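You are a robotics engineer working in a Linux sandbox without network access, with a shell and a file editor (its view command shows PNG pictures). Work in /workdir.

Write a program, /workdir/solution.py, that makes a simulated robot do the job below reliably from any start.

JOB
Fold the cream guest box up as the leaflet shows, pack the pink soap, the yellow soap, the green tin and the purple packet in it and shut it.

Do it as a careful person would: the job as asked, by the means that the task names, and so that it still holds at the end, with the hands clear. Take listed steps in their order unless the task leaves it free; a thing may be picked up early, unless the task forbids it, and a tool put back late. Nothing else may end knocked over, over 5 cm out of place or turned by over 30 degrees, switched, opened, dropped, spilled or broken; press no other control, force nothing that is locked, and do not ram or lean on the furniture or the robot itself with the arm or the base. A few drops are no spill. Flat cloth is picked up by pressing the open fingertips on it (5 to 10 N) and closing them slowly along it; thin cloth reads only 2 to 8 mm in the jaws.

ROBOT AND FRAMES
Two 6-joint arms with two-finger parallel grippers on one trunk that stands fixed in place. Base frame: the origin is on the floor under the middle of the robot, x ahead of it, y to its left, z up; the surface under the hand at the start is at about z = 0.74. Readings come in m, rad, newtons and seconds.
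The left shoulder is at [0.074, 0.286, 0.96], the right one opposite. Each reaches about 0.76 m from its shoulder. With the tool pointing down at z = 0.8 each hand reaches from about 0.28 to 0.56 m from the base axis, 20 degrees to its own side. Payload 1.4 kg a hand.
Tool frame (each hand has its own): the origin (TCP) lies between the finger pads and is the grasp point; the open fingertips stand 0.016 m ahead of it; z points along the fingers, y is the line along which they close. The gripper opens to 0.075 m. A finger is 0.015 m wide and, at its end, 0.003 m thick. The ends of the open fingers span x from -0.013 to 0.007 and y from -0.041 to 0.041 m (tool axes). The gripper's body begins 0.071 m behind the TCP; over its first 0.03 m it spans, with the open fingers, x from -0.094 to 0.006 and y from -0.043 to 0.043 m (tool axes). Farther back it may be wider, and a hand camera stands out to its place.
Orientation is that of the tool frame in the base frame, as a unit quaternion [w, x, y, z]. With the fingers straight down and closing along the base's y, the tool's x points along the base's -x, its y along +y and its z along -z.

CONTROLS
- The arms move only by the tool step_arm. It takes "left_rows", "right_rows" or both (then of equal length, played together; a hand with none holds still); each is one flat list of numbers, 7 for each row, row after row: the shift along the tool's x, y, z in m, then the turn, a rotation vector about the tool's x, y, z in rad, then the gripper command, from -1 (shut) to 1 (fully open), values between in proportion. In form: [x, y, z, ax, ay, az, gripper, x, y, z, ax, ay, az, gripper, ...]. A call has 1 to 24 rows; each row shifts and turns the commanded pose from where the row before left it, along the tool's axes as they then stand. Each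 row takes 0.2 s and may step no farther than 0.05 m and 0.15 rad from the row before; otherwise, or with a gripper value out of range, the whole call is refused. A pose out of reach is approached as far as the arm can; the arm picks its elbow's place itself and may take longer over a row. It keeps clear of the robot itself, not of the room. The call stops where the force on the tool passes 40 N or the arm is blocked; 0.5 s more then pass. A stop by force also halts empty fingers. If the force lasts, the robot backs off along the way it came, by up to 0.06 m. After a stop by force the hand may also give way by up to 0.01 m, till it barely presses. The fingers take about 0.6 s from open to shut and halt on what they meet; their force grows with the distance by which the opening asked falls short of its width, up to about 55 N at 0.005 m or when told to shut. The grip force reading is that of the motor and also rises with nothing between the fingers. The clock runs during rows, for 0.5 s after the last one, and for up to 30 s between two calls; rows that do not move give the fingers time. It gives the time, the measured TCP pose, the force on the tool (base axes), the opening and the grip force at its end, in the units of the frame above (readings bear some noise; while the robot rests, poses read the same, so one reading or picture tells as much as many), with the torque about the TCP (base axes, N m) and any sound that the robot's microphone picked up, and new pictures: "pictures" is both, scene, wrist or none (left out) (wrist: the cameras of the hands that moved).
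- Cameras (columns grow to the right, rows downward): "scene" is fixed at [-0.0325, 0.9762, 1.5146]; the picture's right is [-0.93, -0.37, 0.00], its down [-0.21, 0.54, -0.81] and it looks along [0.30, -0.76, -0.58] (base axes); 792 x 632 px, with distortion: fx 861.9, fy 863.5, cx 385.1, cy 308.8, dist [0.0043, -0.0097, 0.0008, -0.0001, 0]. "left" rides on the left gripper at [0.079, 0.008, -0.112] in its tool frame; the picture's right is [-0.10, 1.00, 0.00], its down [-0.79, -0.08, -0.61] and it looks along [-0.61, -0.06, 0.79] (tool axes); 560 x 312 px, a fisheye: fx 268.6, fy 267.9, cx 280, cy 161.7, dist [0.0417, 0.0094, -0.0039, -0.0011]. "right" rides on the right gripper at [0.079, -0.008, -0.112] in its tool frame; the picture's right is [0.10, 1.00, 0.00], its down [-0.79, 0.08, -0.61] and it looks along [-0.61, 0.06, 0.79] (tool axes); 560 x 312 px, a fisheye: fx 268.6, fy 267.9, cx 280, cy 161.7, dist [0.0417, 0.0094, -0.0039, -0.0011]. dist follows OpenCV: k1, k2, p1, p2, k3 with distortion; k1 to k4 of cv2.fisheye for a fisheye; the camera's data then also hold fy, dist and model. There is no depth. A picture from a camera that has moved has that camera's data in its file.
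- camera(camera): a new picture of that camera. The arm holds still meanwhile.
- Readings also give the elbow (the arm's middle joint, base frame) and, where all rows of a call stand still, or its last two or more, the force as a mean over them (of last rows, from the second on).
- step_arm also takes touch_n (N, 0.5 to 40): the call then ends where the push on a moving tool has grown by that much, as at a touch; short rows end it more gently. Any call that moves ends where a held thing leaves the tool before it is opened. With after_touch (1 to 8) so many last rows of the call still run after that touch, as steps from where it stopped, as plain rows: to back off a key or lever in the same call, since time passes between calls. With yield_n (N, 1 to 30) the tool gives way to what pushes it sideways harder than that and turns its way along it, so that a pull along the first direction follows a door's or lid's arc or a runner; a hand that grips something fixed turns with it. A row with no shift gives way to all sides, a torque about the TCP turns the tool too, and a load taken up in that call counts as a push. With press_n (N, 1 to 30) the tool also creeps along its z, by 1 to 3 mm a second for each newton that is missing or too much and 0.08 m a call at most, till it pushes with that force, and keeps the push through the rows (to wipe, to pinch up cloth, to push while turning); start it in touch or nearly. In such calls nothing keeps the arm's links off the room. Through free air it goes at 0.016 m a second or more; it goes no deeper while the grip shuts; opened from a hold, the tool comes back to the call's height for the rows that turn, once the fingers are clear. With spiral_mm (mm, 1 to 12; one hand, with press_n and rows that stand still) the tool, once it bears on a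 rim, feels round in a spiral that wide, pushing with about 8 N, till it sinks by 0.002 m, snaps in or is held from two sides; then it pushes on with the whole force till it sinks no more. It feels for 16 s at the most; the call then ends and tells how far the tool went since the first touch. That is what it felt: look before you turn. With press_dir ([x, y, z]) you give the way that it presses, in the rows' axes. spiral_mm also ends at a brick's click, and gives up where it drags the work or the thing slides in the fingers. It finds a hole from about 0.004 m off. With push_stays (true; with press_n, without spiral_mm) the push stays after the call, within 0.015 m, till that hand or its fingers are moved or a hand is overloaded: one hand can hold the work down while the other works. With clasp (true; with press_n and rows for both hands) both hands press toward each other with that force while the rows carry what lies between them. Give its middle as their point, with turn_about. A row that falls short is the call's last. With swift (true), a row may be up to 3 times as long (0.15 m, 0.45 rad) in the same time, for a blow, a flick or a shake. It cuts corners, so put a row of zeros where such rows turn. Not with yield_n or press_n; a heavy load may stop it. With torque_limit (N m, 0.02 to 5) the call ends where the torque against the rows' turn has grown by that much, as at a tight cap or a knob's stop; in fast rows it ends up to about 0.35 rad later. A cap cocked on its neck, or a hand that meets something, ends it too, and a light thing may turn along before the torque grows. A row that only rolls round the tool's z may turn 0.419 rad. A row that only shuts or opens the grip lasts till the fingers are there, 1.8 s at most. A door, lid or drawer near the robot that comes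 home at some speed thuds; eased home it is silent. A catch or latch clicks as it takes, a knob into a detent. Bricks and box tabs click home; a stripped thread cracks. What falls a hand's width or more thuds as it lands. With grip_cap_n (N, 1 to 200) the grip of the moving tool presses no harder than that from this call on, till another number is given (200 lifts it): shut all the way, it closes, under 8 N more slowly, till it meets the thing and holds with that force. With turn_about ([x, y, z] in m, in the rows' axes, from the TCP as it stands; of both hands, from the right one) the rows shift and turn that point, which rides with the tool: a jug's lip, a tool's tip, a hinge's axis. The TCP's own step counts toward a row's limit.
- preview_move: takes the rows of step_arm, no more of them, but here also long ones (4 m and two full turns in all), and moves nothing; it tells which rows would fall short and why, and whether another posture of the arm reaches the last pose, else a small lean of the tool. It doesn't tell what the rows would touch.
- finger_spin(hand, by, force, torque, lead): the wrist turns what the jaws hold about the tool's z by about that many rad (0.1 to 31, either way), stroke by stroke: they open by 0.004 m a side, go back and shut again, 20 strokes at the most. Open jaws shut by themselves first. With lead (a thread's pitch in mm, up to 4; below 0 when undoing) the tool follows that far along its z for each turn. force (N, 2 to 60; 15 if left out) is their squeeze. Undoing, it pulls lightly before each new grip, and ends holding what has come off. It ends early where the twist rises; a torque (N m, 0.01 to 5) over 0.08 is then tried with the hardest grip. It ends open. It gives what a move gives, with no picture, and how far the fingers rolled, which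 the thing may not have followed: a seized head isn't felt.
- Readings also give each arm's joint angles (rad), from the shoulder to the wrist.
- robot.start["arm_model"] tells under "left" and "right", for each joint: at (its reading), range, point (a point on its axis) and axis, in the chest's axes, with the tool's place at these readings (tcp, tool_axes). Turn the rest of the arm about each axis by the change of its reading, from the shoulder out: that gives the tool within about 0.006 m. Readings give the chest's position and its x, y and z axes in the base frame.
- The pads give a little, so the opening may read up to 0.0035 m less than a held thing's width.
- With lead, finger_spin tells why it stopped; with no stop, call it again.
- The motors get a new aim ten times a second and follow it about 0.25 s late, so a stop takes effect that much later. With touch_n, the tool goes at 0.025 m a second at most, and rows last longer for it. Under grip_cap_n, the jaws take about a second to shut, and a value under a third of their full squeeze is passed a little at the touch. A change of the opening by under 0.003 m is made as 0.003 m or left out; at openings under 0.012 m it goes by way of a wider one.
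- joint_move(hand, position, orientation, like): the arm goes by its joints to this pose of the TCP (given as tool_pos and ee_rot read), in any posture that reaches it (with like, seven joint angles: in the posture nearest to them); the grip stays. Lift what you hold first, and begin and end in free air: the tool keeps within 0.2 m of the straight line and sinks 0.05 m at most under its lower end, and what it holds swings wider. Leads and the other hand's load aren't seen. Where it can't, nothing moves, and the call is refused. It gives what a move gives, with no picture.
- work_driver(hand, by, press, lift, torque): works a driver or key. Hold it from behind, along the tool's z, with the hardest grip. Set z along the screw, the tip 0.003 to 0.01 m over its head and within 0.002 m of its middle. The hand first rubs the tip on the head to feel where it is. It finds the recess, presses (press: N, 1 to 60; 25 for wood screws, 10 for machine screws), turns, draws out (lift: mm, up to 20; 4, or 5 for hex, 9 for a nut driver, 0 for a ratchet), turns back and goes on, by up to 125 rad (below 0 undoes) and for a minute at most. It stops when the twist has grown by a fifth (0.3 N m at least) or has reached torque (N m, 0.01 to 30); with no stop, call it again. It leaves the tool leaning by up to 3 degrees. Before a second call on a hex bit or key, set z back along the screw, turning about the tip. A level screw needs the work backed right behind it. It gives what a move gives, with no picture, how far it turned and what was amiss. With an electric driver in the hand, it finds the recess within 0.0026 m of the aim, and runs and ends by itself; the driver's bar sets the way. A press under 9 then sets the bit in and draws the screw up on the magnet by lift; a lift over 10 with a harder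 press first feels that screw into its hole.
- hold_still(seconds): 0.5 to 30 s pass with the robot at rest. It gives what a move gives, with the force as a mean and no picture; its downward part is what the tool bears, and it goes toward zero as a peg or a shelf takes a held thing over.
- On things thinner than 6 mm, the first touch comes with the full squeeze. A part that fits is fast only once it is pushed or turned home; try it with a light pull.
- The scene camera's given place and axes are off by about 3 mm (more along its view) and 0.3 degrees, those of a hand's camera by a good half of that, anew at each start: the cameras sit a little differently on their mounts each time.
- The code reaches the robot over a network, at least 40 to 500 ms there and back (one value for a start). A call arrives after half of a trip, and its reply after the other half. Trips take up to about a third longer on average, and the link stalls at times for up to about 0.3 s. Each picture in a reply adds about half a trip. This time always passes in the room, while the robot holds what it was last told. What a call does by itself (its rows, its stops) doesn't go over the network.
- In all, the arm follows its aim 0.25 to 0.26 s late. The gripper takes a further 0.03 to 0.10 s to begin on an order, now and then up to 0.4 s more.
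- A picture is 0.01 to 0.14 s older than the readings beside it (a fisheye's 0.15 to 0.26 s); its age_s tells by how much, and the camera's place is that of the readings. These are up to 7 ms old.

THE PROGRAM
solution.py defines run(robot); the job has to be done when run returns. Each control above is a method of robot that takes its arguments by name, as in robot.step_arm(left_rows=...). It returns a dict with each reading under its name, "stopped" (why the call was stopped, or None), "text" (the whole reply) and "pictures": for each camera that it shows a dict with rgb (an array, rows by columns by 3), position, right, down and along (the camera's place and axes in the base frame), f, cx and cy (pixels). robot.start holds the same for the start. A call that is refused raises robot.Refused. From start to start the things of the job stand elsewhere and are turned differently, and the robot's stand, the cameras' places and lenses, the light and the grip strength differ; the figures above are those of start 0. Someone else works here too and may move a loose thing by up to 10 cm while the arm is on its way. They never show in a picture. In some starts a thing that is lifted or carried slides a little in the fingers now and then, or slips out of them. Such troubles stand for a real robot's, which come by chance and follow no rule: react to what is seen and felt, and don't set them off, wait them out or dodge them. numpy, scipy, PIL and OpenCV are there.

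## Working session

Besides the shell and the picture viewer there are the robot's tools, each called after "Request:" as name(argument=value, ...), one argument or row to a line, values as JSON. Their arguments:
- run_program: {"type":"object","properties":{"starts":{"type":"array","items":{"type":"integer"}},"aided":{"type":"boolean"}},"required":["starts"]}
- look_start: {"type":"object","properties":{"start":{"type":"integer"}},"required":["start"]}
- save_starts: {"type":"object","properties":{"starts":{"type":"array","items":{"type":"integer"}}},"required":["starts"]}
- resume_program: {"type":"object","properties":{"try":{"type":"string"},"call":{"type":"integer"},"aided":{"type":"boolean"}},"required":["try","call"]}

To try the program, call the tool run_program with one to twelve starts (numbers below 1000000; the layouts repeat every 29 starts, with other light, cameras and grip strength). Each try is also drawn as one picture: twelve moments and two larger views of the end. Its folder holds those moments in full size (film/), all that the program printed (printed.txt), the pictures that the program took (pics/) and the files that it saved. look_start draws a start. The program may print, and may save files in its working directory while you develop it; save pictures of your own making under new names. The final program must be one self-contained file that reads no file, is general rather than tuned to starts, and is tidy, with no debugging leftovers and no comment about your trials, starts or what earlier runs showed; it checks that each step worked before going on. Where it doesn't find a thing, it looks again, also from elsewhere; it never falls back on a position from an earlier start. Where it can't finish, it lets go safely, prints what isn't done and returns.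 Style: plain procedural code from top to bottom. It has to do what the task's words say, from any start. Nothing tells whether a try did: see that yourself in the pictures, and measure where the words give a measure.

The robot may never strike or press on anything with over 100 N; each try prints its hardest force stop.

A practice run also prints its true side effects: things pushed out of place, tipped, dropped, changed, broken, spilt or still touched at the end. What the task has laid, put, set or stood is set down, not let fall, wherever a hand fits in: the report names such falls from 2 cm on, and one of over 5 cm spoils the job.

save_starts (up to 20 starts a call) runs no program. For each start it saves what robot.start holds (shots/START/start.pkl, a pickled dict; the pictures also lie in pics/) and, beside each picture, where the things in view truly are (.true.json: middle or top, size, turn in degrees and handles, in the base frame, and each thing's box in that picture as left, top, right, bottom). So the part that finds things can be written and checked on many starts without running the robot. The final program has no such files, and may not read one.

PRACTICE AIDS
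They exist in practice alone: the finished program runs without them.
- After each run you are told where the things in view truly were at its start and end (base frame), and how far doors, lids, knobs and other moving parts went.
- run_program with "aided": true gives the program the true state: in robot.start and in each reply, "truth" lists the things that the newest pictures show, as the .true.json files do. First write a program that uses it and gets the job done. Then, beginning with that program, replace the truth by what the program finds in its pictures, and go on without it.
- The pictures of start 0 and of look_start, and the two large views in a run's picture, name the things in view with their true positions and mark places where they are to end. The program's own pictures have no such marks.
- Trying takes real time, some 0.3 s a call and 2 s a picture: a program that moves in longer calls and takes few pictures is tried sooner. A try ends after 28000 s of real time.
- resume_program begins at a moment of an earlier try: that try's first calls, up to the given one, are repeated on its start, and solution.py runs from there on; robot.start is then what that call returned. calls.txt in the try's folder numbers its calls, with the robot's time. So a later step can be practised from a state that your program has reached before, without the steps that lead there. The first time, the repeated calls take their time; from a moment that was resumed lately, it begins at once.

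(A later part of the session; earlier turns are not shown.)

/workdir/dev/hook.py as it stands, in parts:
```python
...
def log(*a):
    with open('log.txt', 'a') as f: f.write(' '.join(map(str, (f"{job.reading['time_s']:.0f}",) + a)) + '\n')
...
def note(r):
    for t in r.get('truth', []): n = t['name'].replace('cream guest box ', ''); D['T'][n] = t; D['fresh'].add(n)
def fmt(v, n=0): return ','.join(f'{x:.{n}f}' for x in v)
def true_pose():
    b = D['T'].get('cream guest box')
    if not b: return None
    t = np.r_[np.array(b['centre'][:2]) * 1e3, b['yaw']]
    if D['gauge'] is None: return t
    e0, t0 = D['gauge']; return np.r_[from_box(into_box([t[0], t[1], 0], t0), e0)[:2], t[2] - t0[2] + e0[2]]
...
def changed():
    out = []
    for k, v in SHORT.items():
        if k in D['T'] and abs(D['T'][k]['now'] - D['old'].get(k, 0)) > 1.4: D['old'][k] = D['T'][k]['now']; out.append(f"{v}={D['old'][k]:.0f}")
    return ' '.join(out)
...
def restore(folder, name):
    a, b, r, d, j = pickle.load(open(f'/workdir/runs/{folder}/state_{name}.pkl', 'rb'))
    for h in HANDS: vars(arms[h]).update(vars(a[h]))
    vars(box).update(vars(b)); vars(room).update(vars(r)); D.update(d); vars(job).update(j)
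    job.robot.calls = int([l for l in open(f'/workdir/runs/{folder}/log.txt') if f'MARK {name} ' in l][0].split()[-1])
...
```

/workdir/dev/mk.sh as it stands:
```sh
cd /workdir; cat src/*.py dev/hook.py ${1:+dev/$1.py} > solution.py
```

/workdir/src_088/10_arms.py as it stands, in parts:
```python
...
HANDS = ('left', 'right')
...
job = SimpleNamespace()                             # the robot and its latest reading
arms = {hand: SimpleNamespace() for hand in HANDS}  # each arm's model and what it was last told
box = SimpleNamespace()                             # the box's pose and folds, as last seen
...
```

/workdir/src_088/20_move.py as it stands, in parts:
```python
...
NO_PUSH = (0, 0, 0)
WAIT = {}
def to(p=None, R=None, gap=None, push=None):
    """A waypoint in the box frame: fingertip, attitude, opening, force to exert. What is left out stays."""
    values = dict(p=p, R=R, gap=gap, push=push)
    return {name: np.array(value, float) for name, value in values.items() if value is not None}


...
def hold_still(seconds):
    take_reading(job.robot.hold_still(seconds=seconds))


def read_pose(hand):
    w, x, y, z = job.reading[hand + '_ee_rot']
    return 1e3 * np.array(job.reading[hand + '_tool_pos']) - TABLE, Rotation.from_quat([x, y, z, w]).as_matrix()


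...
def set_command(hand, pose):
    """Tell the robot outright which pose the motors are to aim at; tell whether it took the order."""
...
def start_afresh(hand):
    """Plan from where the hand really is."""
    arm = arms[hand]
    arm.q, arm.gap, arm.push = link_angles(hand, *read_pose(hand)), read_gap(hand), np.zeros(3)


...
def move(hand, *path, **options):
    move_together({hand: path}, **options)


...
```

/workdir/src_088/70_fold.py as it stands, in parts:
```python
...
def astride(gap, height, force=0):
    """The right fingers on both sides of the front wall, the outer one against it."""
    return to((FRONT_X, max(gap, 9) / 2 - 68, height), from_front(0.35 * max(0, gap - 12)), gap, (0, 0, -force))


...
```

View /workdir/v/c.jpg

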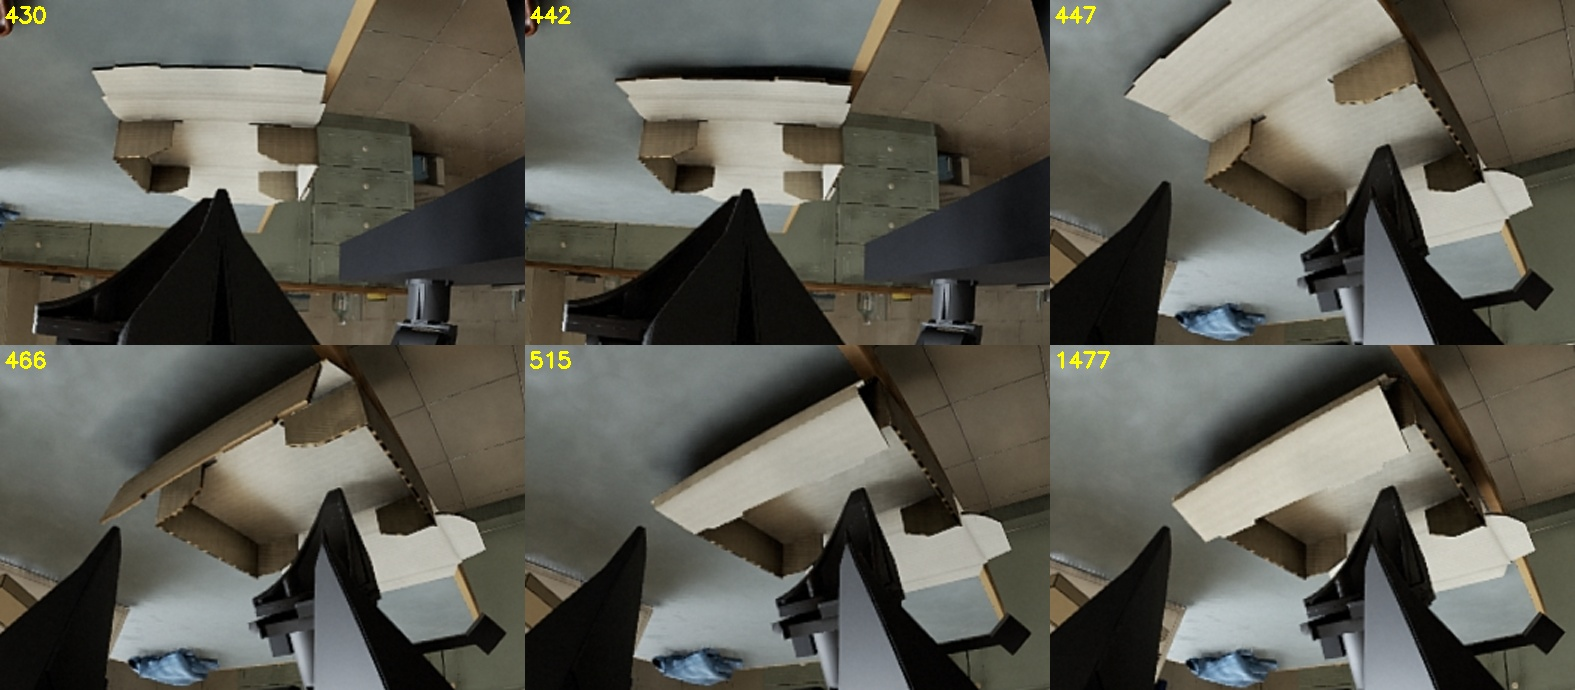

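```bash
cd /workdir; cat > dev/x10.py <<'E'
def adopt():
    restore('090_start257', 'lock_front'); hold_still(0.5); note(job.robot.start); note(job.reading)
    box.pose = true_pose(); log('POSE', fmt(box.pose, 1), changed()); job.clicks = 0
    arms['right'].finger = 0
    for h in HANDS: set_command(h, read_pose(h)); start_afresh(h)
    move('left', to(push=(0, 0, -22)))
def main():
    adopt()
    for opening, gap, height, up in ((14, 8, 18, 0), (14, 8, 18, 0), (14, 8.7, 18, 0), (14, 8.7, 18, -3), (14, 8, 18, -3), (12.2, 8, 18, 0), (12.2, 8.7, 18, 0), (17, 8, 18, 0), (17, 8.7, 18, 0), (14, 8, 26, 0), (14, 8.7, 26, 0)):
        log('TRY', opening, gap, height, up)
        move('right', astride(opening, height, up), WAIT, WAIT, to(push=NO_PUSH), speed=5)
        move('right', astride(gap, height), *[WAIT] * 5)
    force = min(job.reading['right_gripper_force'] + 4, 30)
    move('right', astride(8.7, 20, 0.6 * force), WAIT, astride(8.7, 16, force), WAIT, WAIT, speed=3)
E
sh dev/mk.sh x10
```

```text
(no output)
```

Request:
resume_program(
  try="089_start257",
  call=445,
  aided=true,
)

```text
start 257: the program ran to its end; ended at 833 s after 38 calls; force stops 1, the hardest at 40 N; side effects: guest box is still touched; guest box front is still touched; guest box inner is still touched; picture: runs/095_start257/film.png
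truly, at the start (base frame, m): cream guest box middle [0.477, 0.159, 0.741], turned -62.0 degrees; pink soap middle [0.549, -0.231, 0.756], turned 69.0 degrees; cream guest box inside top [0.479, 0.16, 0.743], turned -62.0 degrees; yellow soap middle [0.58, -0.152, 0.756], turned 69.0 degrees; green tin middle [0.478, -0.203, 0.755], turned 69.0 degrees; purple packet middle [0.509, -0.125, 0.756], turned 69.0 degrees; cream guest box inner wall middle [0.361, 0.096, 0.741], turned to 0.0 degrees (shut 90.0, open 0.0); cream guest box left front ear middle [0.35, 0.21, 0.741], turned to -0.0 degrees (shut 90.0, open 0.0); cream guest box wall top middle [0.381, 0.107, 0.741], turned to -0.0 degrees (shut 90.0, open 0.0); cream guest box front wall middle [0.401, 0.118, 0.741], turned to -0.0 degrees (shut 90.0, open 0.0); cream guest box left side middle [0.427, 0.252, 0.741], turned to 0.0 degrees (shut 90.0, open 0.0); cream guest box right front ear middle [0.451, 0.024, 0.741], turned to -0.0 degrees (shut 90.0, open 0.0); muddy handkerchief middle [0.147, -0.632, 0.761], its own corners [[0.267, -0.552, 0.761], [0.074, -0.512, 0.761], [0.033, -0.707, 0.761], [0.226, -0.747, 0.761]], 100% lying open; cream guest box right side middle [0.528, 0.065, 0.741], turned to 0.0 degrees (shut 90.0, open 0.0); cream guest box left back ear middle [0.502, 0.292, 0.741], turned to 0.0 degrees (shut 90.0, open 0.0); cream guest box back wall middle [0.553, 0.2, 0.741], turned to -0.0 degrees (shut 90.0, open 0.0)
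truly, at the end (base frame, m): cream guest box middle [0.368, 0.145, 0.741], turned 3.0 degrees; pink soap middle [0.549, -0.231, 0.756], turned 69.0 degrees; cream guest box inside top [0.368, 0.147, 0.743], turned 3.0 degrees; yellow soap middle [0.58, -0.152, 0.756], turned 69.0 degrees; green tin middle [0.478, -0.203, 0.755], turned 69.0 degrees; purple packet middle [0.509, -0.125, 0.756], turned 69.0 degrees; cream guest box front wall middle [0.371, 0.078, 0.761], turned to 89.5 degrees (shut 90.0, open 0.0); cream guest box inner wall middle [0.371, 0.085, 0.762], turned to 98.1 degrees (shut 90.0, open 0.0); cream guest box wall top middle [0.371, 0.082, 0.781], turned to 82.5 degrees (shut 90.0, open 0.0); cream guest box left front ear middle [0.308, 0.078, 0.762], turned to 89.5 degrees (shut 90.0, open 0.0); cream guest box left back ear middle [0.3, 0.206, 0.761], turned to 86.9 degrees (shut 90.0, open 0.0); cream guest box back wall middle [0.363, 0.231, 0.741], turned to 0.0 degrees (shut 90.0, open 0.0); cream guest box left side middle [0.281, 0.14, 0.761], turned to 88.5 degrees (shut 90.0, open 0.0); cream guest box right front ear middle [0.433, 0.085, 0.761], turned to 89.5 degrees (shut 90.0, open 0.0); cream guest box right back ear middle [0.428, 0.213, 0.761], turned to 87.1 degrees (shut 90.0, open 0.0); cream guest box right side middle [0.454, 0.15, 0.761], turned to 90.0 degrees (shut 90.0, open 0.0)
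truly, parts that move: cream guest box inner wall turns from 90 (shut) to 0 (open) degrees: 0 at the start, -4 to 111.1 on the way, 98.1 at the end; cream guest box left front ear turns from 90 (shut) to 0 (open) degrees: -0 at the start, -19.8 to 146.7 on the way, 89.5 at the end; cream guest box wall top turns from 90 (shut) to 0 (open) degrees: -0 at the start, -0.1 to 97.9 on the way, 82.5 at the end; cream guest box front wall turns from 90 (shut) to 0 (open) degrees: -0 at the start, -0.9 to 90.1 on the way, 89.5 at the end; cream guest box left side turns from 90 (shut) to 0 (open) degrees: 0 at the start, 0 to 144.9 on the way, 88.5 at the end; cream guest box right front ear turns from 90 (shut) to 0 (open) degrees: -0 at the start, -68.4 to 146.8 on the way, 89.5 at the end; cream guest box right side turns from 90 (shut) to 0 (open) degrees: 0 at the start, 0 to 159.5 on the way, 90 at the end; cream guest box left back ear turns from 90 (shut) to 0 (open) degrees: 0 at the start, -20.3 to 146.2 on the way, 86.9 at the end
```

```bash
cd /workdir; cat $(ls -d runs/* | tail -1)/log.txt | cut -c1-130
```

```text
779 POSE 363.5,145.5,3.1 LS=88 RS=90 lfe=90 rfe=90 FW=90 WT=70 IW=108
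783 . adopt l:-26.5,23.5,2.0 F-1,-1,20 g0.0/38  
783 TRY 14 8 18 0
785 . main r:-17.8,-62.3,7.9 F0,1,-0 g14.2/2 pin1,-0,19  WT=71 IW=101
787 . main r:-17.7,-64.2,8.0 F-0,1,-0 g8.9/23 pin-0,0,20  WT=69 IW=111
787 TRY 14 8 18 0
788 . main r:-17.4,-61.9,9.6 F0,2,-2 g14.2/2 pin2,-1,18  WT=71 IW=102
790 . main r:-16.8,-63.8,9.9 F1,1,0 g8.9/24 pin1,-1,19  WT=69 IW=111
790 TRY 14 8.7 18 0
791 . main r:-16.0,-61.6,11.4 F0,0,-1 g14.2/2 pin1,-0,19  IW=102
791    !! s ['stopped in row 3 (right hand): the held thing left the tool']
796 . main r:-15.9,-63.2,11.4 F1,2,-3 g8.3/54 pin1,-2,20  IW=111
796 TRY 14 8.7 18 -3
798 . main r:-15.8,-60.9,14.1 F-4,-4,-2 g12.9/5 pin0,-0,20  WT=71 IW=102
798    !! s ['stopped in row 4 (right hand): the held thing left the tool']
802 . main r:-14.6,-63.2,14.5 F0,0,-3 g8.6/54 pin-0,-2,20  IW=110
802 TRY 14 8 18 -3
804 . main r:-12.6,-61.7,18.6 F-1,-2,1 g12.5/4 pin-1,-0,19  IW=101
806 . main r:-12.1,-63.4,18.7 F-1,-1,2 g8.9/20 pin-0,-1,18  WT=69 IW=111
806 TRY 12.2 8 18 0
807 . main r:-12.5,-61.8,18.7 F-2,-1,-1 g12.5/3 pin1,-1,19  IW=103
809 . main r:-11.7,-62.7,18.8 F1,2,1 g8.9/23 pin-1,-1,19  IW=111
809 TRY 12.2 8.7 18 0
811 . main r:-11.8,-61.8,19.2 F-1,-2,-1 g12.2/3 pin-0,1,19  IW=103
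812 . main r:-11.4,-63.0,19.2 F-1,1,1 g8.9/13 pin-0,-1,18  IW=111
812 TRY 17 8 18 0
814 . main r:-11.0,-59.6,19.0 F1,1,0 g17.5/2 pin0,-0,19  FW=88 IW=94
816 . main r:-11.3,-62.6,19.4 F-2,-1,0 g9.2/13 pin-1,-1,19  FW=90 IW=110
816 TRY 17 8.7 18 0
817 . main r:-10.3,-59.4,19.5 F-1,0,0 g17.5/1 pin0,-1,18  FW=88 IW=93
817    !! s ['stopped in row 6 (right hand): the held thing left the tool']
822 . main r:-10.3,-62.9,19.7 F-1,0,-1 g8.3/54 pin1,-1,20  FW=90 IW=111
822 TRY 14 8 26 0
824 . main r:-9.8,-60.7,21.8 F1,0,-1 g14.2/2 pin1,-1,18  FW=88 WT=73 IW=96
826 . main r:-10.2,-62.5,22.2 F0,1,-0 g8.6/34 pin1,-1,19  FW=90 WT=69 IW=111
826 TRY 14 8.7 26 0
827 . main r:-10.2,-60.6,22.7 F1,1,-1 g14.2/3 pin2,-1,20  FW=89 IW=99
829 . main r:-9.7,-62.7,23.0 F-0,1,-0 g8.9/14 pin0,-1,18  FW=90 IW=111
829    !! s ['heard: click, click', 'stopped in row 8 (right hand): the force on the tool passed its limit at 40 N (the readings a
833 ERR InterruptedError('stopped in row 8 (right hand): the force on the tool passed its limit at 40 N (the readings are from aft
833 END cpu 2 WT=82 IW=98
```

```bash
cd /workdir && ls && wc -l src/*.py && cat src/70_fold.py
```

```text
dev
pics
runs
shots
solution.py
src
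src_079
src_081
src_086
src_088
src_table
start0
v
   149 src/10_arms.py
   287 src/20_move.py
   150 src/30_see.py
   268 src/40_box.py
   115 src/50_cal.py
   261 src/60_flaps.py
   224 src/65_place.py
   386 src/70_fold.py
   311 src/80_pack.py
   125 src/85_shut.py
    64 src/90_run.py
  2340 total


# ---------------------------------------------------------------------------------- sides and ears

def pin_front(sign, near_enough):
    """Hold the flat front down with the right hand, away from the side that the left hand works on."""
    if sign < 0:
        hold_down('right', (70, -138, CARD), attitude(15, 48, -85), 14, near_enough)
    else:
        hold_down('right', (-28, -138, CARD), attitude(-15, 45, -105), 14, near_enough)


def fold_side(sign):
    pin_front(sign, 14)
    stand_up(side_flap(sign))
    set_upright(side_flap(sign))


def twist_ear(sign, end, top):
    """Grip an ear from above and swing it inward about its upright hinge."""
    def held(fold, flip, above=0, off=0):
        along = np.array([-sign, end, 0]) * np.r_[cos_sin(fold)[::-1], 0]
        inward = np.array([-sign, -end, 0]) * np.r_[cos_sin(fold), 0]
        p = np.array([86.5 * sign, 63 * end, 21.5 + 1.5 * flip + above]) + (39 + 3 * flip - 2 * end) * along
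        return to(p - off * inward, np.c_[flip * along, np.cross([0, 0, -1], flip * along), [0, 0, -1]])

    def ease(flip):
        way = [held(fold, flip) for fold in np.linspace(start, top, 7)]
        q, least = best_posture('left', way[0]['p'], way[0]['R'], 10, box.pose)
        for point in way:
            q, margin = posture('left', point['p'], point['R'], 10, q, box.pose)
            least = min(least, margin)
        return least

    arms['left'].finger = 0
    name = ear_name(sign, end)
    start = max(8, box.folds[name])
    splay = 38 * cos_sin(box.folds[SIDE[sign] + ' side'])[0] * cos_sin(start)[0] + 0.6 * (start - box.folds[name])
    flip = max((-1, 1), key=ease)
    travel('left', **held(start, flip, 46, splay / 2), gap=abs(splay) + 24)
    move('left', held(start, flip, 31, splay / 2), WAIT, held(start, flip, off=splay / 2), WAIT,
         {**held(start, flip), **to(gap=8)}, WAIT, to(gap=0), WAIT, WAIT, WAIT, speed=12)
    check_grip('left', name)
    move('left', *[held(fold, flip) for fold in np.linspace(start, top, 11)[1:]], WAIT)
    hold_still(10)
    move('left', *[held(fold, flip) for fold in np.linspace(top, 85, 5)[1:]], to(gap=18), WAIT, WAIT,
         held(85, flip, 50))


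def ear_name(sign, end):
    return SIDE[sign] + (' front ear' if end < 0 else ' back ear')


def look_at_ears(sign, *choices):
    look_from('left', (50 * sign - 10, 0, 100), attitude(0), *choices)


def fold_ear(sign, end):
    name = ear_name(sign, end)
    for top in (147, 152, 156):
        check_pin()
        carefully('left', twist_ear, sign, end, top)
        look_at_ears(sign, any_fold(name, -40, 130))
        if box.folds[name] > 77:
            return
    raise RuntimeError(f'the {name} does not stay in')


def fold_ears(sign):
    folds = {end: box.folds[ear_name(sign, end)] for end in (-sign, sign)}
    pin_front(sign, 28)
    look_at_ears(sign, *[any_fold(ear_name(sign, end), -50, 30 if fold == 0 else 110) for end, fold in folds.items()])
    for end in folds:
        if box.folds[ear_name(sign, end)] <= 77:
            fold_ear(sign, end)


# ---------------------------------------------------------------------------------- the front wall

FRONT_X = -10       # where the right hand works on the front, between the tabs
FRONT_VIEW = (-45, -126, 125), attitude(43, 30, 223)
LOCKED_FRONT = {'front wall': 89.0, 'wall top': 88.0, 'inner wall': 91.0}
FRONT_STATES = [LOCKED_FRONT] + [{'front wall': float(wall), 'wall top': min(0.9 * rest, 26 + 0.2 * rest),
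                                  'inner wall': max(0.1 * rest, 0.8 * rest - 26)}
                                 for wall in range(0, 58, 3) for rest in range(wall // 3, 70 + wall, 4)]


def from_front(lean, pitch=20):
    """The right hand's attitude for work on the front: it leans toward -y and toward the robot."""
    return rot_x(lean) @ rot_y(-pitch) @ attitude(0)


def on_inner_wall(wall, top, inner, radius, off=0):
    """A point of the inner wall for these folds of front wall, wall top and inner wall."""
    total = wall + top + inner
    y, z = ([66.5, HALF] + 39.1 * cos_sin(wall) + 6.8 * cos_sin(wall + top) + radius * cos_sin(total)
            + off * cos_sin(total - 90))
    return np.array([0, -y, z])


def lift_front_edge():
    for _ in range(6):
        look_at_flap(FRONT_FLAP, -4, 50)
        if box.folds['wall top'] + box.folds['inner wall'] > 8:
            return
        carefully('left', pinch_up, FRONT_FLAP)
        box.folds['inner wall'] = 3.0
    raise RuntimeError('the front edge did not come up')


def raise_front():
    """Grip the inner wall, crease the wall top, and draw the front wall up behind it."""
    def rolled(total, force):
        return to(on_inner_wall(5, total - 19, 14, radius), from_front(90 - total, pitch), push=(0, force, 0))

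    def drawn(wall, total, force):
        return to(on_inner_wall(wall, (total - wall) / 2, (total - wall) / 2, radius), from_front(90 - total, pitch),
                  push=np.r_[0, force * cos_sin(wall)[::-1]])

    flap = flap_of('inner wall', (0, -105.6), -90, 0, FRONT_FLAP.length)
    arms['right'].finger = flap.outer_finger
    for pitch in (20, 27, 34):      # the arm reaches farther if the hand leans toward it
        if can_hold('right', on_inner_wall(5, 84, 14, 34), from_front(-13, pitch), box.pose):
            break
    radius = scoop('right', flap, box.folds['wall top'] + box.folds['inner wall'], 40, from_front(40, pitch)) - 6.8
    arms['right'].squeeze = True
    move('right', rolled(52, 4), rolled(74, 4), WAIT)
    move('right', rolled(103, 1), WAIT)
    move('right', drawn(5, 100, 0), drawn(17, 96, 6), drawn(30, 94, 6), drawn(50, 92, 5), drawn(70, 90, 4),
         drawn(84, 88, 4), WAIT)
    move('right', drawn(65, 90, 2), drawn(42, 90, 0))
    arms['right'].squeeze = False
    move('right', to(gap=20), WAIT, WAIT, to(on_inner_wall(42, 24, 24, 55)))


def push_front_by_inner_wall(wall, top, inner):
    """Push the front wall upright with the back of the inner finger, so that the inner wall tips over the ears."""
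    def pushing(folds, force, off=HALF):
        return to(on_inner_wall(*folds, 32, off) + [FRONT_X, 0, 0], push=np.r_[0, force * cos_sin(sum(folds))[::-1]])

    arms['right'].finger = -FRONT_FLAP.outer_finger
    travel('right', on_inner_wall(wall, top, inner, 55, 12) + [FRONT_X, 0, 0], from_front(32), 42)
    move('right', pushing((wall, top, inner), 0, off=12))
    move('right', pushing((wall, top, inner), 0), pushing((65, 52, 10), 1), pushing((77, 66, 13), 2.5),
         to((FRONT_X, -33, 44), from_front(30), 44, (0, -0.5, -5.5)), WAIT, speed=10)


def push_front_by_its_face(wall):
    """Where the inner wall is creased already, the outer finger pushes the front up and the inner one it down."""
    def pushing(fold, force, off=HALF):
        y, z = [66.5, HALF] + 24 * cos_sin(fold) + off * cos_sin(fold - 90)
        return to((FRONT_X, -y, z), push=(0, force, 0))

    arms['right'].finger = FRONT_FLAP.outer_finger
    before = pushing(wall, 0, off=12)
    travel('right', before['p'] - 80 * from_front(42)[:, 2], from_front(42), 72)
    move('right', before, pushing(wall, 0), pushing(70, 2), pushing(84, 4), WAIT, speed=12)
    move('right', to(gap=56), to(gap=40), to((FRONT_X, -68, 24), from_front(20), 38), WAIT,
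         to((FRONT_X, -68, 21), from_front(0), 32, (0, 2.5, -3)), to((FRONT_X, -68, 12), gap=29), WAIT, speed=5, turn=5)


def press_inner_wall_down():
    """Bear on the inner wall ever harder, till its crease gives and the finger drops to the base."""
    for height in range(37, -20, -7):
        goal = measured_tip('right')[2] - 5
        if goal < 14:
            return
        inside = np.sqrt(max(0, 32 ** 2 - (43 - goal) ** 2))
        try:
            move('right', to((FRONT_X, inside - 61, height), from_front(np.clip(1.3 * (goal - 22), 0, 30)),
                             inside + 12, (0, -2 - (43 - goal) / 12, -7)))
        except InterruptedError:
            break
    if measured_tip('right')[2] > 24:
        raise InterruptedError('the inner wall did not go down')


def astride(gap, height, force=0):
    """The right fingers on both sides of the front wall, the outer one against it."""
    return to((FRONT_X, max(gap, 9) / 2 - 68, height), from_front(0.35 * max(0, gap - 12)), gap, (0, 0, -force))


def slide_tabs_in():
    """Shut the double wall with a light grip and slide down it, so that the inner pad takes the inner wall along."""
    move('right', astride(14, 18), WAIT, speed=5)
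    move('right', astride(8, 18), *[WAIT] * 5)
    if read_gap('right') < 9.8:
        force = min(job.reading['right_gripper_force'] + 3, 20)
        move('right', astride(8, 12, 0.6 * force), WAIT, astride(8, 8, force), WAIT, WAIT, speed=3)
    move('right', to(push=(0, 0, -8)), to(gap=14), WAIT, WAIT, to(push=NO_PUSH))


def press_wall_top():
    travel('right', (FRONT_X, -62, 60), from_front(0), 0)
    move('right', WAIT, to((FRONT_X, -62, 43)), to(push=(0, 1, -18)), WAIT, WAIT, speed=5)
    move('right', to(push=NO_PUSH), to((FRONT_X, -63, 85)), speed=20)


def lock_front():
    """Fold the inner wall down inside, close the fingers on the double wall and get its tabs into the slots."""
    wall, top, inner = (box.folds[name] for name in LOCKED_FRONT)
    if top + inner > 75:
        push_front_by_its_face(wall)
    else:
        push_front_by_inner_wall(wall, top, inner)
        press_inner_wall_down()
    arms['right'].finger = 0
    for gap, height in ((32, 14), (25, 12), (19, 11), (14, 10)):
        move('right', astride(gap, height, 5), WAIT, WAIT)
        if read_gap('right') > gap + 7:
            raise InterruptedError('the double wall did not close')
    for _ in range(6):
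        if not job.clicks:
            slide_tabs_in()
    move('right', to(gap=24, push=NO_PUSH), WAIT, WAIT)
    move('right', to((FRONT_X, -63, 62)), speed=20)
    press_wall_top()


def fold_front():
    free_hands()
    bring_to_work_place(22)
    if box.folds['wall top'] + box.folds['inner wall'] <= 8:
        watch_box()
        lift_front_edge()
        job.clicks = 0
    pin('left', (-24, 24, CARD), attitude(0, 27, 90), 24)
    for _ in range(8):
        look_from('right', *FRONT_VIEW, FRONT_STATES)
        check_pin()
        wall = box.folds['front wall']
        carefully('right', raise_front if wall < 15 else lock_front if wall < 78 else press_wall_top)
        if job.clicks:
            box.folds.update(LOCKED_FRONT)
            box.folds.update({f'{side} {part}': 89.0 for side in SIDE.values() for part in ('side', 'front ear')})
            unpin('left')
            look_from('left', (0, 130, 90), attitude(45))
            return
    raise RuntimeError('the tabs of the front wall did not lock')


# ---------------------------------------------------------------------------------- the lid

def on_lid(wall, total, radius, off=0, x=0):
    """A point of the lid, or off its inner face, for a fold of the back wall and a total of wall and lid."""
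    return np.r_[x, [66.5, HALF] + 39.1 * cos_sin(wall) + radius * cos_sin(total) + off * cos_sin(total + 90)]


def lid_push(total, force):
    return np.r_[0, force * cos_sin(total + 90)]


def lid_states(walls, lids):
    return [{'back wall': wall, 'lid': lid} for wall in np.arange(*walls, 5.0) for lid in np.arange(*lids, 1.5)]


def pin_base(yaw=0):
    """Have the right hand hold the base down, with the box turned by yaw."""
    if room.work_place[2] != yaw or not arms['right'].pinning or has_slid('right'):
        free_hands()
        x, y, _ = room.folding_place
        room.work_place = np.array([np.clip(390, x, x + 0.4 * abs(yaw)), max(y - 40, EASIEST_PLACE[1]), yaw])
        bring_to_work_place(16)
        rise('left', 190)
        stand_by()
        pin('right', (10 if yaw else -3, 5, CARD), attitude(-25 - yaw, 38, -110 - yaw), 18)


def look_at_lid(name, low, high):
    """See how far the lid is up, and the fold of one of its wings or of its flap."""
    look_from('left', (100 if name == 'right lid wing' else -64, 105, 195), attitude(0, 20, 90),
              lid_states((0, 62), (-2, 12)), any_fold(name, round(low), round(high)))


def holding_lid_flap(wall, total, fold, radius, x=0, pitch=0):
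    """The left fingertips on the lid flap, coming from its free edge."""
    return to(on_lid(wall, total, 123.1, x=x) + np.r_[0, radius * cos_sin(total + fold)],
              from_front(total + fold - 90, pitch))


def raise_back_wall(berth):
    """Draw the lid up by its flap till the back wall stands, and let the crease set."""
    def drawn(wall, lid, lean, force):
        return {**holding_lid_flap(wall, wall + lid, 90 - lean - wall - lid, radius),
                **to(push=lid_push(wall - 25, force))}

    arms['left'].finger = LID_FLAP.outer_finger
    most = free_lean(LID_FLAP, beside(LID_FLAP, LID_FLAP.length + 14, 25), 36, box.pose)
    flap, fold, start = LID_FLAP, box.folds['lid flap'], 0.1
    if lid_total() > 4:     # part way up already: wall, lid and flap are scooped up as one
        _, y, z = holding_lid_flap(box.folds['back wall'], lid_total(), fold, flap.length)['p'] - [0, 66.5, HALF]
        flap, fold, start = flap_of(flap.name, (0, 66.5), 90, 0, np.hypot(y, z)), np.degrees(np.arctan2(z, y)), 0.6
    radius = LID_FLAP.length - flap.length + scoop('left', flap, fold, most, leaning(flap, most), berth)
    move('left', *[drawn(90 * s, 8, most * (1 - s), 2) for s in np.linspace(start, 1, 9)], WAIT,
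         drawn(90, 20, -5, 2), WAIT, speed=15)
    check_grip('left', flap.name)
    hold_still(8)
    move('left', *[drawn(wall, 9, min(most, 81 - wall), 0) for wall in (80, 68, 56, 46)], to(gap=20), WAIT, WAIT,
         to(on_lid(46, 55, 175)), speed=15)


def fold_back_wall():
    for tries in range(8):
        pin_base()
        if lid_total() <= 4:
            look_at_flap(LID_FLAP, 0, 50, tries // 2)
            if box.folds['lid flap'] < 12:
                carefully('left', pinch_up, LID_FLAP)
                continue
        raised = carefully('left', raise_back_wall, (9, 9, 12, 17)[tries % 4])
        rise('left', 195)
        look_at_lid('lid flap', -8, 12 if raised else 50)
        if raised and lid_total() > 34:
            return
    raise RuntimeError('the back wall did not come up')


def twist_wing(sign, flip, top, seconds):
    """Grip a wing by its upper end and swing it inward about its hinge, with the lid held half way up."""
    def held(fold, back=0, wall=50, total=57):
        along = np.r_[0, cos_sin(total)]
        across = cos_sin(fold) @ [[sign, 0, 0], np.r_[0, cos_sin(total + 90)]]
        x, z = flip * cos_sin(-28) @ [across, along], -cos_sin(62) @ [across, along]
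        return to(on_lid(wall, total, 88, x=82.1 * sign) + 16 * across - back * z, np.c_[x, np.cross(z, x), z])

    arms['left'].finger = 0
    name = SIDE[sign] + ' lid wing'
    start, seen = box.folds[name], (box.folds['back wall'], lid_total())
    travel('left', **held(start, 55, *seen), gap=36)
    move('left', held(start, 30, *seen), WAIT, held(start, 0, *seen), WAIT, to(gap=8), WAIT, to(gap=0), *[WAIT] * 3,
         speed=12)
    check_grip('left', name)
    move('left', *[held(fold) for fold in np.linspace(start, top, 13)], WAIT, speed=12)
    check_grip('left', name)
    hold_still(seconds)
    move('left', *[held(fold) for fold in np.linspace(top, 0.6 * top, 6)[1:]], held(0.6 * top, 0, *seen), to(gap=22),
         WAIT, WAIT, held(0.6 * top, 55, *seen))


def fold_wing(sign):
    """The box is turned so that the wrist can make the swing; even so, the left wing takes two grips."""
    name = SIDE[sign] + ' lid wing'
    for tries in range(6):
        fold = box.folds[name]
        if sign > 0:
            yaw, flip, top, seconds = 55, -1, 160, 18
        elif fold > 52:
            yaw, flip, top, seconds = 18, -1, 158, 16
        else:
            yaw, flip, top, seconds = -13, 1, 124, 8
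        pin_base(yaw)
        look_at_lid(name, fold - 8, fold + 8)
        swung = carefully('left', twist_wing, sign, flip, top, seconds)
        look_at_lid(name, -10, 110)
        if swung and top > 150 and box.folds[name] > 81 - tries:
            return
    raise RuntimeError(f'the {name} does not stay in')


def bend_lid_flap():
    """Grip the flap of the raised lid and roll it inward; the lid leans back to make room for the hand."""
    def held(fold, radius=12):
        share = max(0, fold - 40) / 60
        return holding_lid_flap(wall + share * (38 - wall), total + share * (46 - total), fold, radius, 35, 15)

    arms['left'].finger = 0
    wall, total, start = box.folds['back wall'], lid_total(), box.folds['lid flap']
    rise('left', 190)
    travel('left', **held(start, 62), gap=36)
    move('left', held(start, 40), WAIT, held(start), WAIT, to(gap=8), WAIT, to(gap=0), WAIT, WAIT, WAIT, speed=12)
    check_grip('left', 'lid flap')
    move('left', *[held(fold) for fold in np.linspace(start, 98, 9)[1:]], WAIT)
    hold_still(10)
    move('left', held(85), held(70), held(55), to(gap=26), WAIT, WAIT, held(55, 76))


def fold_lid_flap():
    for _ in range(4):
        fold = box.folds['lid flap']
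        pin_base()
        look_at_lid('lid flap', fold - 8, fold + 8)
        bent = carefully('left', bend_lid_flap)
        look_at_lid('lid flap', -10, 70)
        if bent and box.folds['lid flap'] > 36:
            return
    raise RuntimeError('the lid flap does not stay in')
```

```bash
cd /workdir && cat dev/x9.py && echo ------- && cat dev/x10.py && echo ------ && cat dev/mk.sh && cat dev/hook.py
```

```text
def fold_back_wall(): raise ValueError('practice ends here')
def main():
    name = auto_restore()
    if name == 'lock_front':
        carefully('right', lock_front)
        return
    attempt(fold_front)

def slide_tabs_in():
    move('right', astride(14, 16), WAIT, speed=5)
    move('right', astride(8, 16), *[WAIT] * 5)
    if read_gap('right') < 9.8:
        force = min(job.reading['right_gripper_force'] + 3, 20)
        move('right', astride(8, 12, 0.6 * force), WAIT, astride(8, 8, force), WAIT, WAIT, speed=3)
    move('right', to(push=(0, 0, -8)), to(gap=14), WAIT, WAIT, to(push=NO_PUSH))

def lock_front():
    wall, top, inner = (box.folds[name] for name in LOCKED_FRONT)
    push_front_by_inner_wall(wall, top, inner)
    press_inner_wall_down()
    move('right', to((FRONT_X, -48, 16), from_front(4), 28, (0, -3, -3)), WAIT, to(gap=21), WAIT, WAIT)
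    arms['right'].finger = 0
    for gap, height in ((17.5, 15), (14, 14)):
        move('right', astride(gap, height, 2), WAIT, WAIT)
    for _ in range(6):
        if not job.clicks:
            slide_tabs_in()
    move('right', to(gap=24, push=NO_PUSH), WAIT, WAIT)
    move('right', to((FRONT_X, -63, 62)), speed=20)
    press_wall_top()
-------
def adopt():
    restore('090_start257', 'lock_front'); hold_still(0.5); note(job.robot.start); note(job.reading)
    box.pose = true_pose(); log('POSE', fmt(box.pose, 1), changed()); job.clicks = 0
    arms['right'].finger = 0
    for h in HANDS: set_command(h, read_pose(h)); start_afresh(h)
    move('left', to(push=(0, 0, -22)))
def main():
    adopt()
    for opening, gap, height, up in ((14, 8, 18, 0), (14, 8, 18, 0), (14, 8.7, 18, 0), (14, 8.7, 18, -3), (14, 8, 18, -3), (12.2, 8, 18, 0), (12.2, 8.7, 18, 0), (17, 8, 18, 0), (17, 8.7, 18, 0), (14, 8, 26, 0), (14, 8.7, 26, 0)):
        log('TRY', opening, gap, height, up)
        move('right', astride(opening, height, up), WAIT, WAIT, to(push=NO_PUSH), speed=5)
        move('right', astride(gap, height), *[WAIT] * 5)
    force = min(job.reading['right_gripper_force'] + 4, 30)
    move('right', astride(8.7, 20, 0.6 * force), WAIT, astride(8.7, 16, force), WAIT, WAIT, speed=3)
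------
cd /workdir; cat src/*.py dev/hook.py ${1:+dev/$1.py} > solution.py


# ======================= practice hooks (not part of the final program) =======================
import pickle, sys, time, os, traceback
np.set_printoptions(precision=1, suppress=True, linewidth=200)
OLDEST = '081'
D = dict(T={}, old={}, gauge=None, n=0, fresh=set())
SHORT = {'left side': 'LS', 'right side': 'RS', 'left front ear': 'lfe', 'right front ear': 'rfe', 'left back ear': 'lbe', 'right back ear': 'rbe', 'front wall': 'FW', 'wall top': 'WT', 'inner wall': 'IW', 'back wall': 'BW', 'lid': 'LID', 'left lid wing': 'lw', 'right lid wing': 'rw', 'lid flap': 'fl'}
def log(*a):
    with open('log.txt', 'a') as f: f.write(' '.join(map(str, (f"{job.reading['time_s']:.0f}",) + a)) + '\n')
def print(*a): log('PRINT', *a)
def note(r):
    for t in r.get('truth', []): n = t['name'].replace('cream guest box ', ''); D['T'][n] = t; D['fresh'].add(n)
def fmt(v, n=0): return ','.join(f'{x:.{n}f}' for x in v)
def true_pose():
    b = D['T'].get('cream guest box')
    if not b: return None
    t = np.r_[np.array(b['centre'][:2]) * 1e3, b['yaw']]
    if D['gauge'] is None: return t
    e0, t0 = D['gauge']; return np.r_[from_box(into_box([t[0], t[1], 0], t0), e0)[:2], t[2] - t0[2] + e0[2]]
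def pose_err():
    t = true_pose()
    return np.zeros(3) if t is None else np.r_[into_box([t[0], t[1], 0], box.pose)[:2], wrapped(t[2] - box.pose[2])]
def changed():
    out = []
    for k, v in SHORT.items():
        if k in D['T'] and abs(D['T'][k]['now'] - D['old'].get(k, 0)) > 1.4: D['old'][k] = D['T'][k]['now']; out.append(f"{v}={D['old'][k]:.0f}")
    return ' '.join(out)
class Spy:
    def __init__(s, r): s.r = r; s.start = r.start; s.Refused = getattr(r, 'Refused', KeyError); s.calls = 0; note(r.start)
    def __getattr__(s, name):
        def call(**k):
            try: r = getattr(s.r, name)(**k)
            except s.Refused as e: log('   !! refused', name, str(e)[:150]); raise
            note(r); s.calls += 1
            if name in ('step_arm', 'joint_move'):
                extra = [l.replace('out of reach, approached as far as the arm can', 'OOR')[:160] for l in r['text'].split('\n') if l and not l.startswith(('time_s', 'left_', 'right_', 'chest', 'stops so')) and 'joints allow' not in l]
                if extra: log('   !!', name[0], [e.replace('; the commanded pose is now the measured one', '') for e in extra])
            return r
        return call
_move_together = move_together
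def move_together(paths, **k):
    _move_together(paths, **k)
    f = sys._getframe(1)
    if f.f_code.co_name == 'move': f = f.f_back
    if f.f_code.co_name in ('travel', 'rise'):
        for h in paths:
            with open('track.txt', 'a') as o: o.write(f"{h[0] == 'r':d} " + ' '.join(f'{x:.4f}' for x in np.r_[job.reading['time_s'], arms[h].q, arms[h].heading, link_angles(h, *read_pose(h)) - arms[h].q]) + '\n')
        return
    e = pose_err(); r = job.reading
    log('.', f.f_code.co_name[:9], *[f"{h[0]}:{fmt(measured_tip(h), 1)} F{fmt(np.array(r[h + '_wrist_force']) @ rot_z(box.pose[2]))} g{read_gap(h):.1f}/{r[h + '_gripper_force']:.0f}" for h in paths], *[f"pin{fmt(np.array(r[h + '_wrist_force']) @ rot_z(box.pose[2]))}" for h in HANDS if h not in paths and arms[h].pinning], 'box' + fmt(e) if abs(e).max() > 2 else '', changed())
_take_view = take_view; VIEWS = []
def take_view(c):
    v = _take_view(c); VIEWS.append({k: x for k, x in v.items() if k != 'edges'}); del VIEWS[:-4]; return v
_fit_box = fit_box
def fit_box(*a, **k):
    r = _fit_box(*a, **k); D['views'] = [{n: x for n, x in v.items() if n != 'edges'} for v in a[0]]; D['q'] = D.get('q', '') + f'{r.found:.0f}/{r.share:.2f}/{min(r.lead, 99):.0f} '; return r
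_look = look
def look(hand, *choices):
    loose = [k for s in choices for k in s[0]]
    before = box.pose.copy(), dict(box.folds); D['fresh'] = set(); D['q'] = ''
    try: _look(hand, *choices)
    finally:
        D['n'] += 1; T = {k: D['T'][k]['now'] for k in SHORT if k in D['fresh']}
        pickle.dump(dict(views=D['views'], before=before, loose=choices, after=(box.pose, box.folds), true=(true_pose(), T), known={k: D['T'][k]['now'] for k in SHORT if k in D['T']}), open(f"look{D['n']:02d}.pkl", 'wb'))
        log(f"LOOK{D['n']}", fmt(box.pose), 'e' + fmt(pose_err(), 1), D['q'], *[f"{SHORT[k]}={box.folds[k]:.0f}" + (f"({T[k]:.0f})" if k in T else '') for k in SHORT if k in loose or k in T and abs(T[k] - box.folds[k]) > 5])
_fit_arm = fit_arm
def fit_arm(h, s):
    r = _fit_arm(h, s); D['cal' + h] = f"{h[0]} n{len(s)} res{r:.2f}"; return r
_calibrate = calibrate
def calibrate(n):
    _calibrate(n); D['gauge'] = None; t = true_pose()
    if t is not None: D['gauge'] = box.pose.copy(), t
    log('CAL', D.get('calleft'), D.get('calright'), *[fmt(arms[h].errors[11:14], 1) for h in HANDS])
_survey_table = survey_table
def survey_table():
    _survey_table(); pickle.dump((VIEWS, box.pose, room.clearance), open('survey.pkl', 'wb')); log('SURVEY', room.near_edge, room.far_side.min())
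_choose_first_side = choose_first_side
def choose_first_side():
    r = _choose_first_side(); log('PLAN', fmt(box.pose), '->', fmt(r[0]), r[1].name, r[1].heading, 'work', fmt(room.work_place)); return r
_find_in_view = find_in_view
def find_in_view(v, name):
    r = _find_in_view(v, name); t = D['T'].get(name); D['m'] = D.get('m', 0) + 1; e = ''
    if t and r and D['gauge']: e = 'e' + fmt(from_box(into_box(np.array(t['centre']) * 1e3 - TABLE, D['gauge'][1]), D['gauge'][0]) - r[0] * [1, 1, 0]) + f" yaw{r[1]}({t['yaw']:.0f}) tilt{t.get('tilt')}"
    pickle.dump(({k: x for k, x in v.items() if k != 'edges'}, name, r, t), open(f"find{D['m']:02d}.pkl", 'wb'))
    log(f"FIND{D['m']}", name[:4], r and fmt(into_box(r[0], box.pose)[:2]), e); return r
def mark(name):
    while os.path.exists(f'state_{name}.pkl'): name += '+'
    pickle.dump((arms, box, room, D, {k: v for k, v in vars(job).items() if k not in ('robot', 'reading')}), open(f'state_{name}.pkl', 'wb')); log('MARK', name, 'call', job.robot.calls)
def restore(folder, name):
    a, b, r, d, j = pickle.load(open(f'/workdir/runs/{folder}/state_{name}.pkl', 'rb'))
    for h in HANDS: vars(arms[h]).update(vars(a[h]))
    vars(box).update(vars(b)); vars(room).update(vars(r)); D.update(d); vars(job).update(j)
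    job.robot.calls = int([l for l in open(f'/workdir/runs/{folder}/log.txt') if f'MARK {name} ' in l][0].split()[-1])
def _marked(f):
    def g(*a): mark(f.__name__ + ('R' if a == (1,) and f.__name__ == 'fold_wing' else '')); return f(*a)
    g.__name__ = f.__name__
    return g
for _n in ('fold_side', 'fold_ears', 'fold_front', 'fold_wing', 'fold_lid', 'fold_back_wall', 'fold_lid_flap', 'pack_things', 'shut_lid', 'lock_front', 'tuck_flap'):
    if _n in globals(): globals()[_n] = _marked(globals()[_n])
def prepare(robot):
    if robot.start.get('time_s', 1) == 0 and 'arm_model' in robot.start: return set_up(robot)
    job.robot, job.reading = robot, robot.start
    if 'left_tool_pos' not in robot.start: job.reading = robot.hold_still(seconds=.5)
_run = globals().get('run')
def run(robot):
    robot = Spy(robot)
    try:
        if "main" in globals() and robot.start.get('time_s', 1) != 0: prepare(robot); main()
        else: _run(robot)
    except Exception: log('ERR', repr(sys.exc_info()[1]), [(f.name, f.lineno) for f in traceback.extract_tb(sys.exc_info()[2])][::-1])
    log('END cpu', round(time.process_time()), changed())
def auto_restore():
    import glob
    best = []
    for f in glob.glob('/workdir/runs/*/log.txt'):
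        if f.split('/')[-2] < OLDEST or os.path.dirname(f) == os.getcwd(): continue
        seen = set()
        for l in open(f).readlines()[::-1]:
            w = l.split()
            if len(w) > 2 and w[1] == 'MARK' and w[2] not in seen:
                seen.add(w[2]); p = os.path.dirname(f) + f'/state_{w[2]}.pkl'
                if abs(float(w[0]) - job.robot.start['time_s']) < 25 and os.path.exists(p):
                    a = pickle.load(open(p, 'rb'))[0]
                    best.append((abs(float(w[0]) - job.robot.start['time_s']) + sum(np.linalg.norm(a[h].command[0] - read_pose(h)[0]) for h in HANDS) / 20, f.split('/')[-2], w[2], int(w[-1])))
    miss, folder, name, calls = min(best); assert miss < 6, (miss, folder, name); restore(folder, name); job.robot.calls = calls; log('RESUMED', folder, name, round(miss, 1)); return name.strip('+')
_match_stance = match_stance
def match_stance(views, thing, place):
    r = _match_stance(views, thing, place); D['st'] = D.get('st', 0) + 1
    pickle.dump(([{n: x for n, x in v.items() if n != 'edges'} for v in views], thing, place), open(f"stance{D['st']}.pkl", 'wb'))
    log('STANCE', thing.hue, f'{r[0]:.2f}', fmt(r[1][:2]), r[2]); return r
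```

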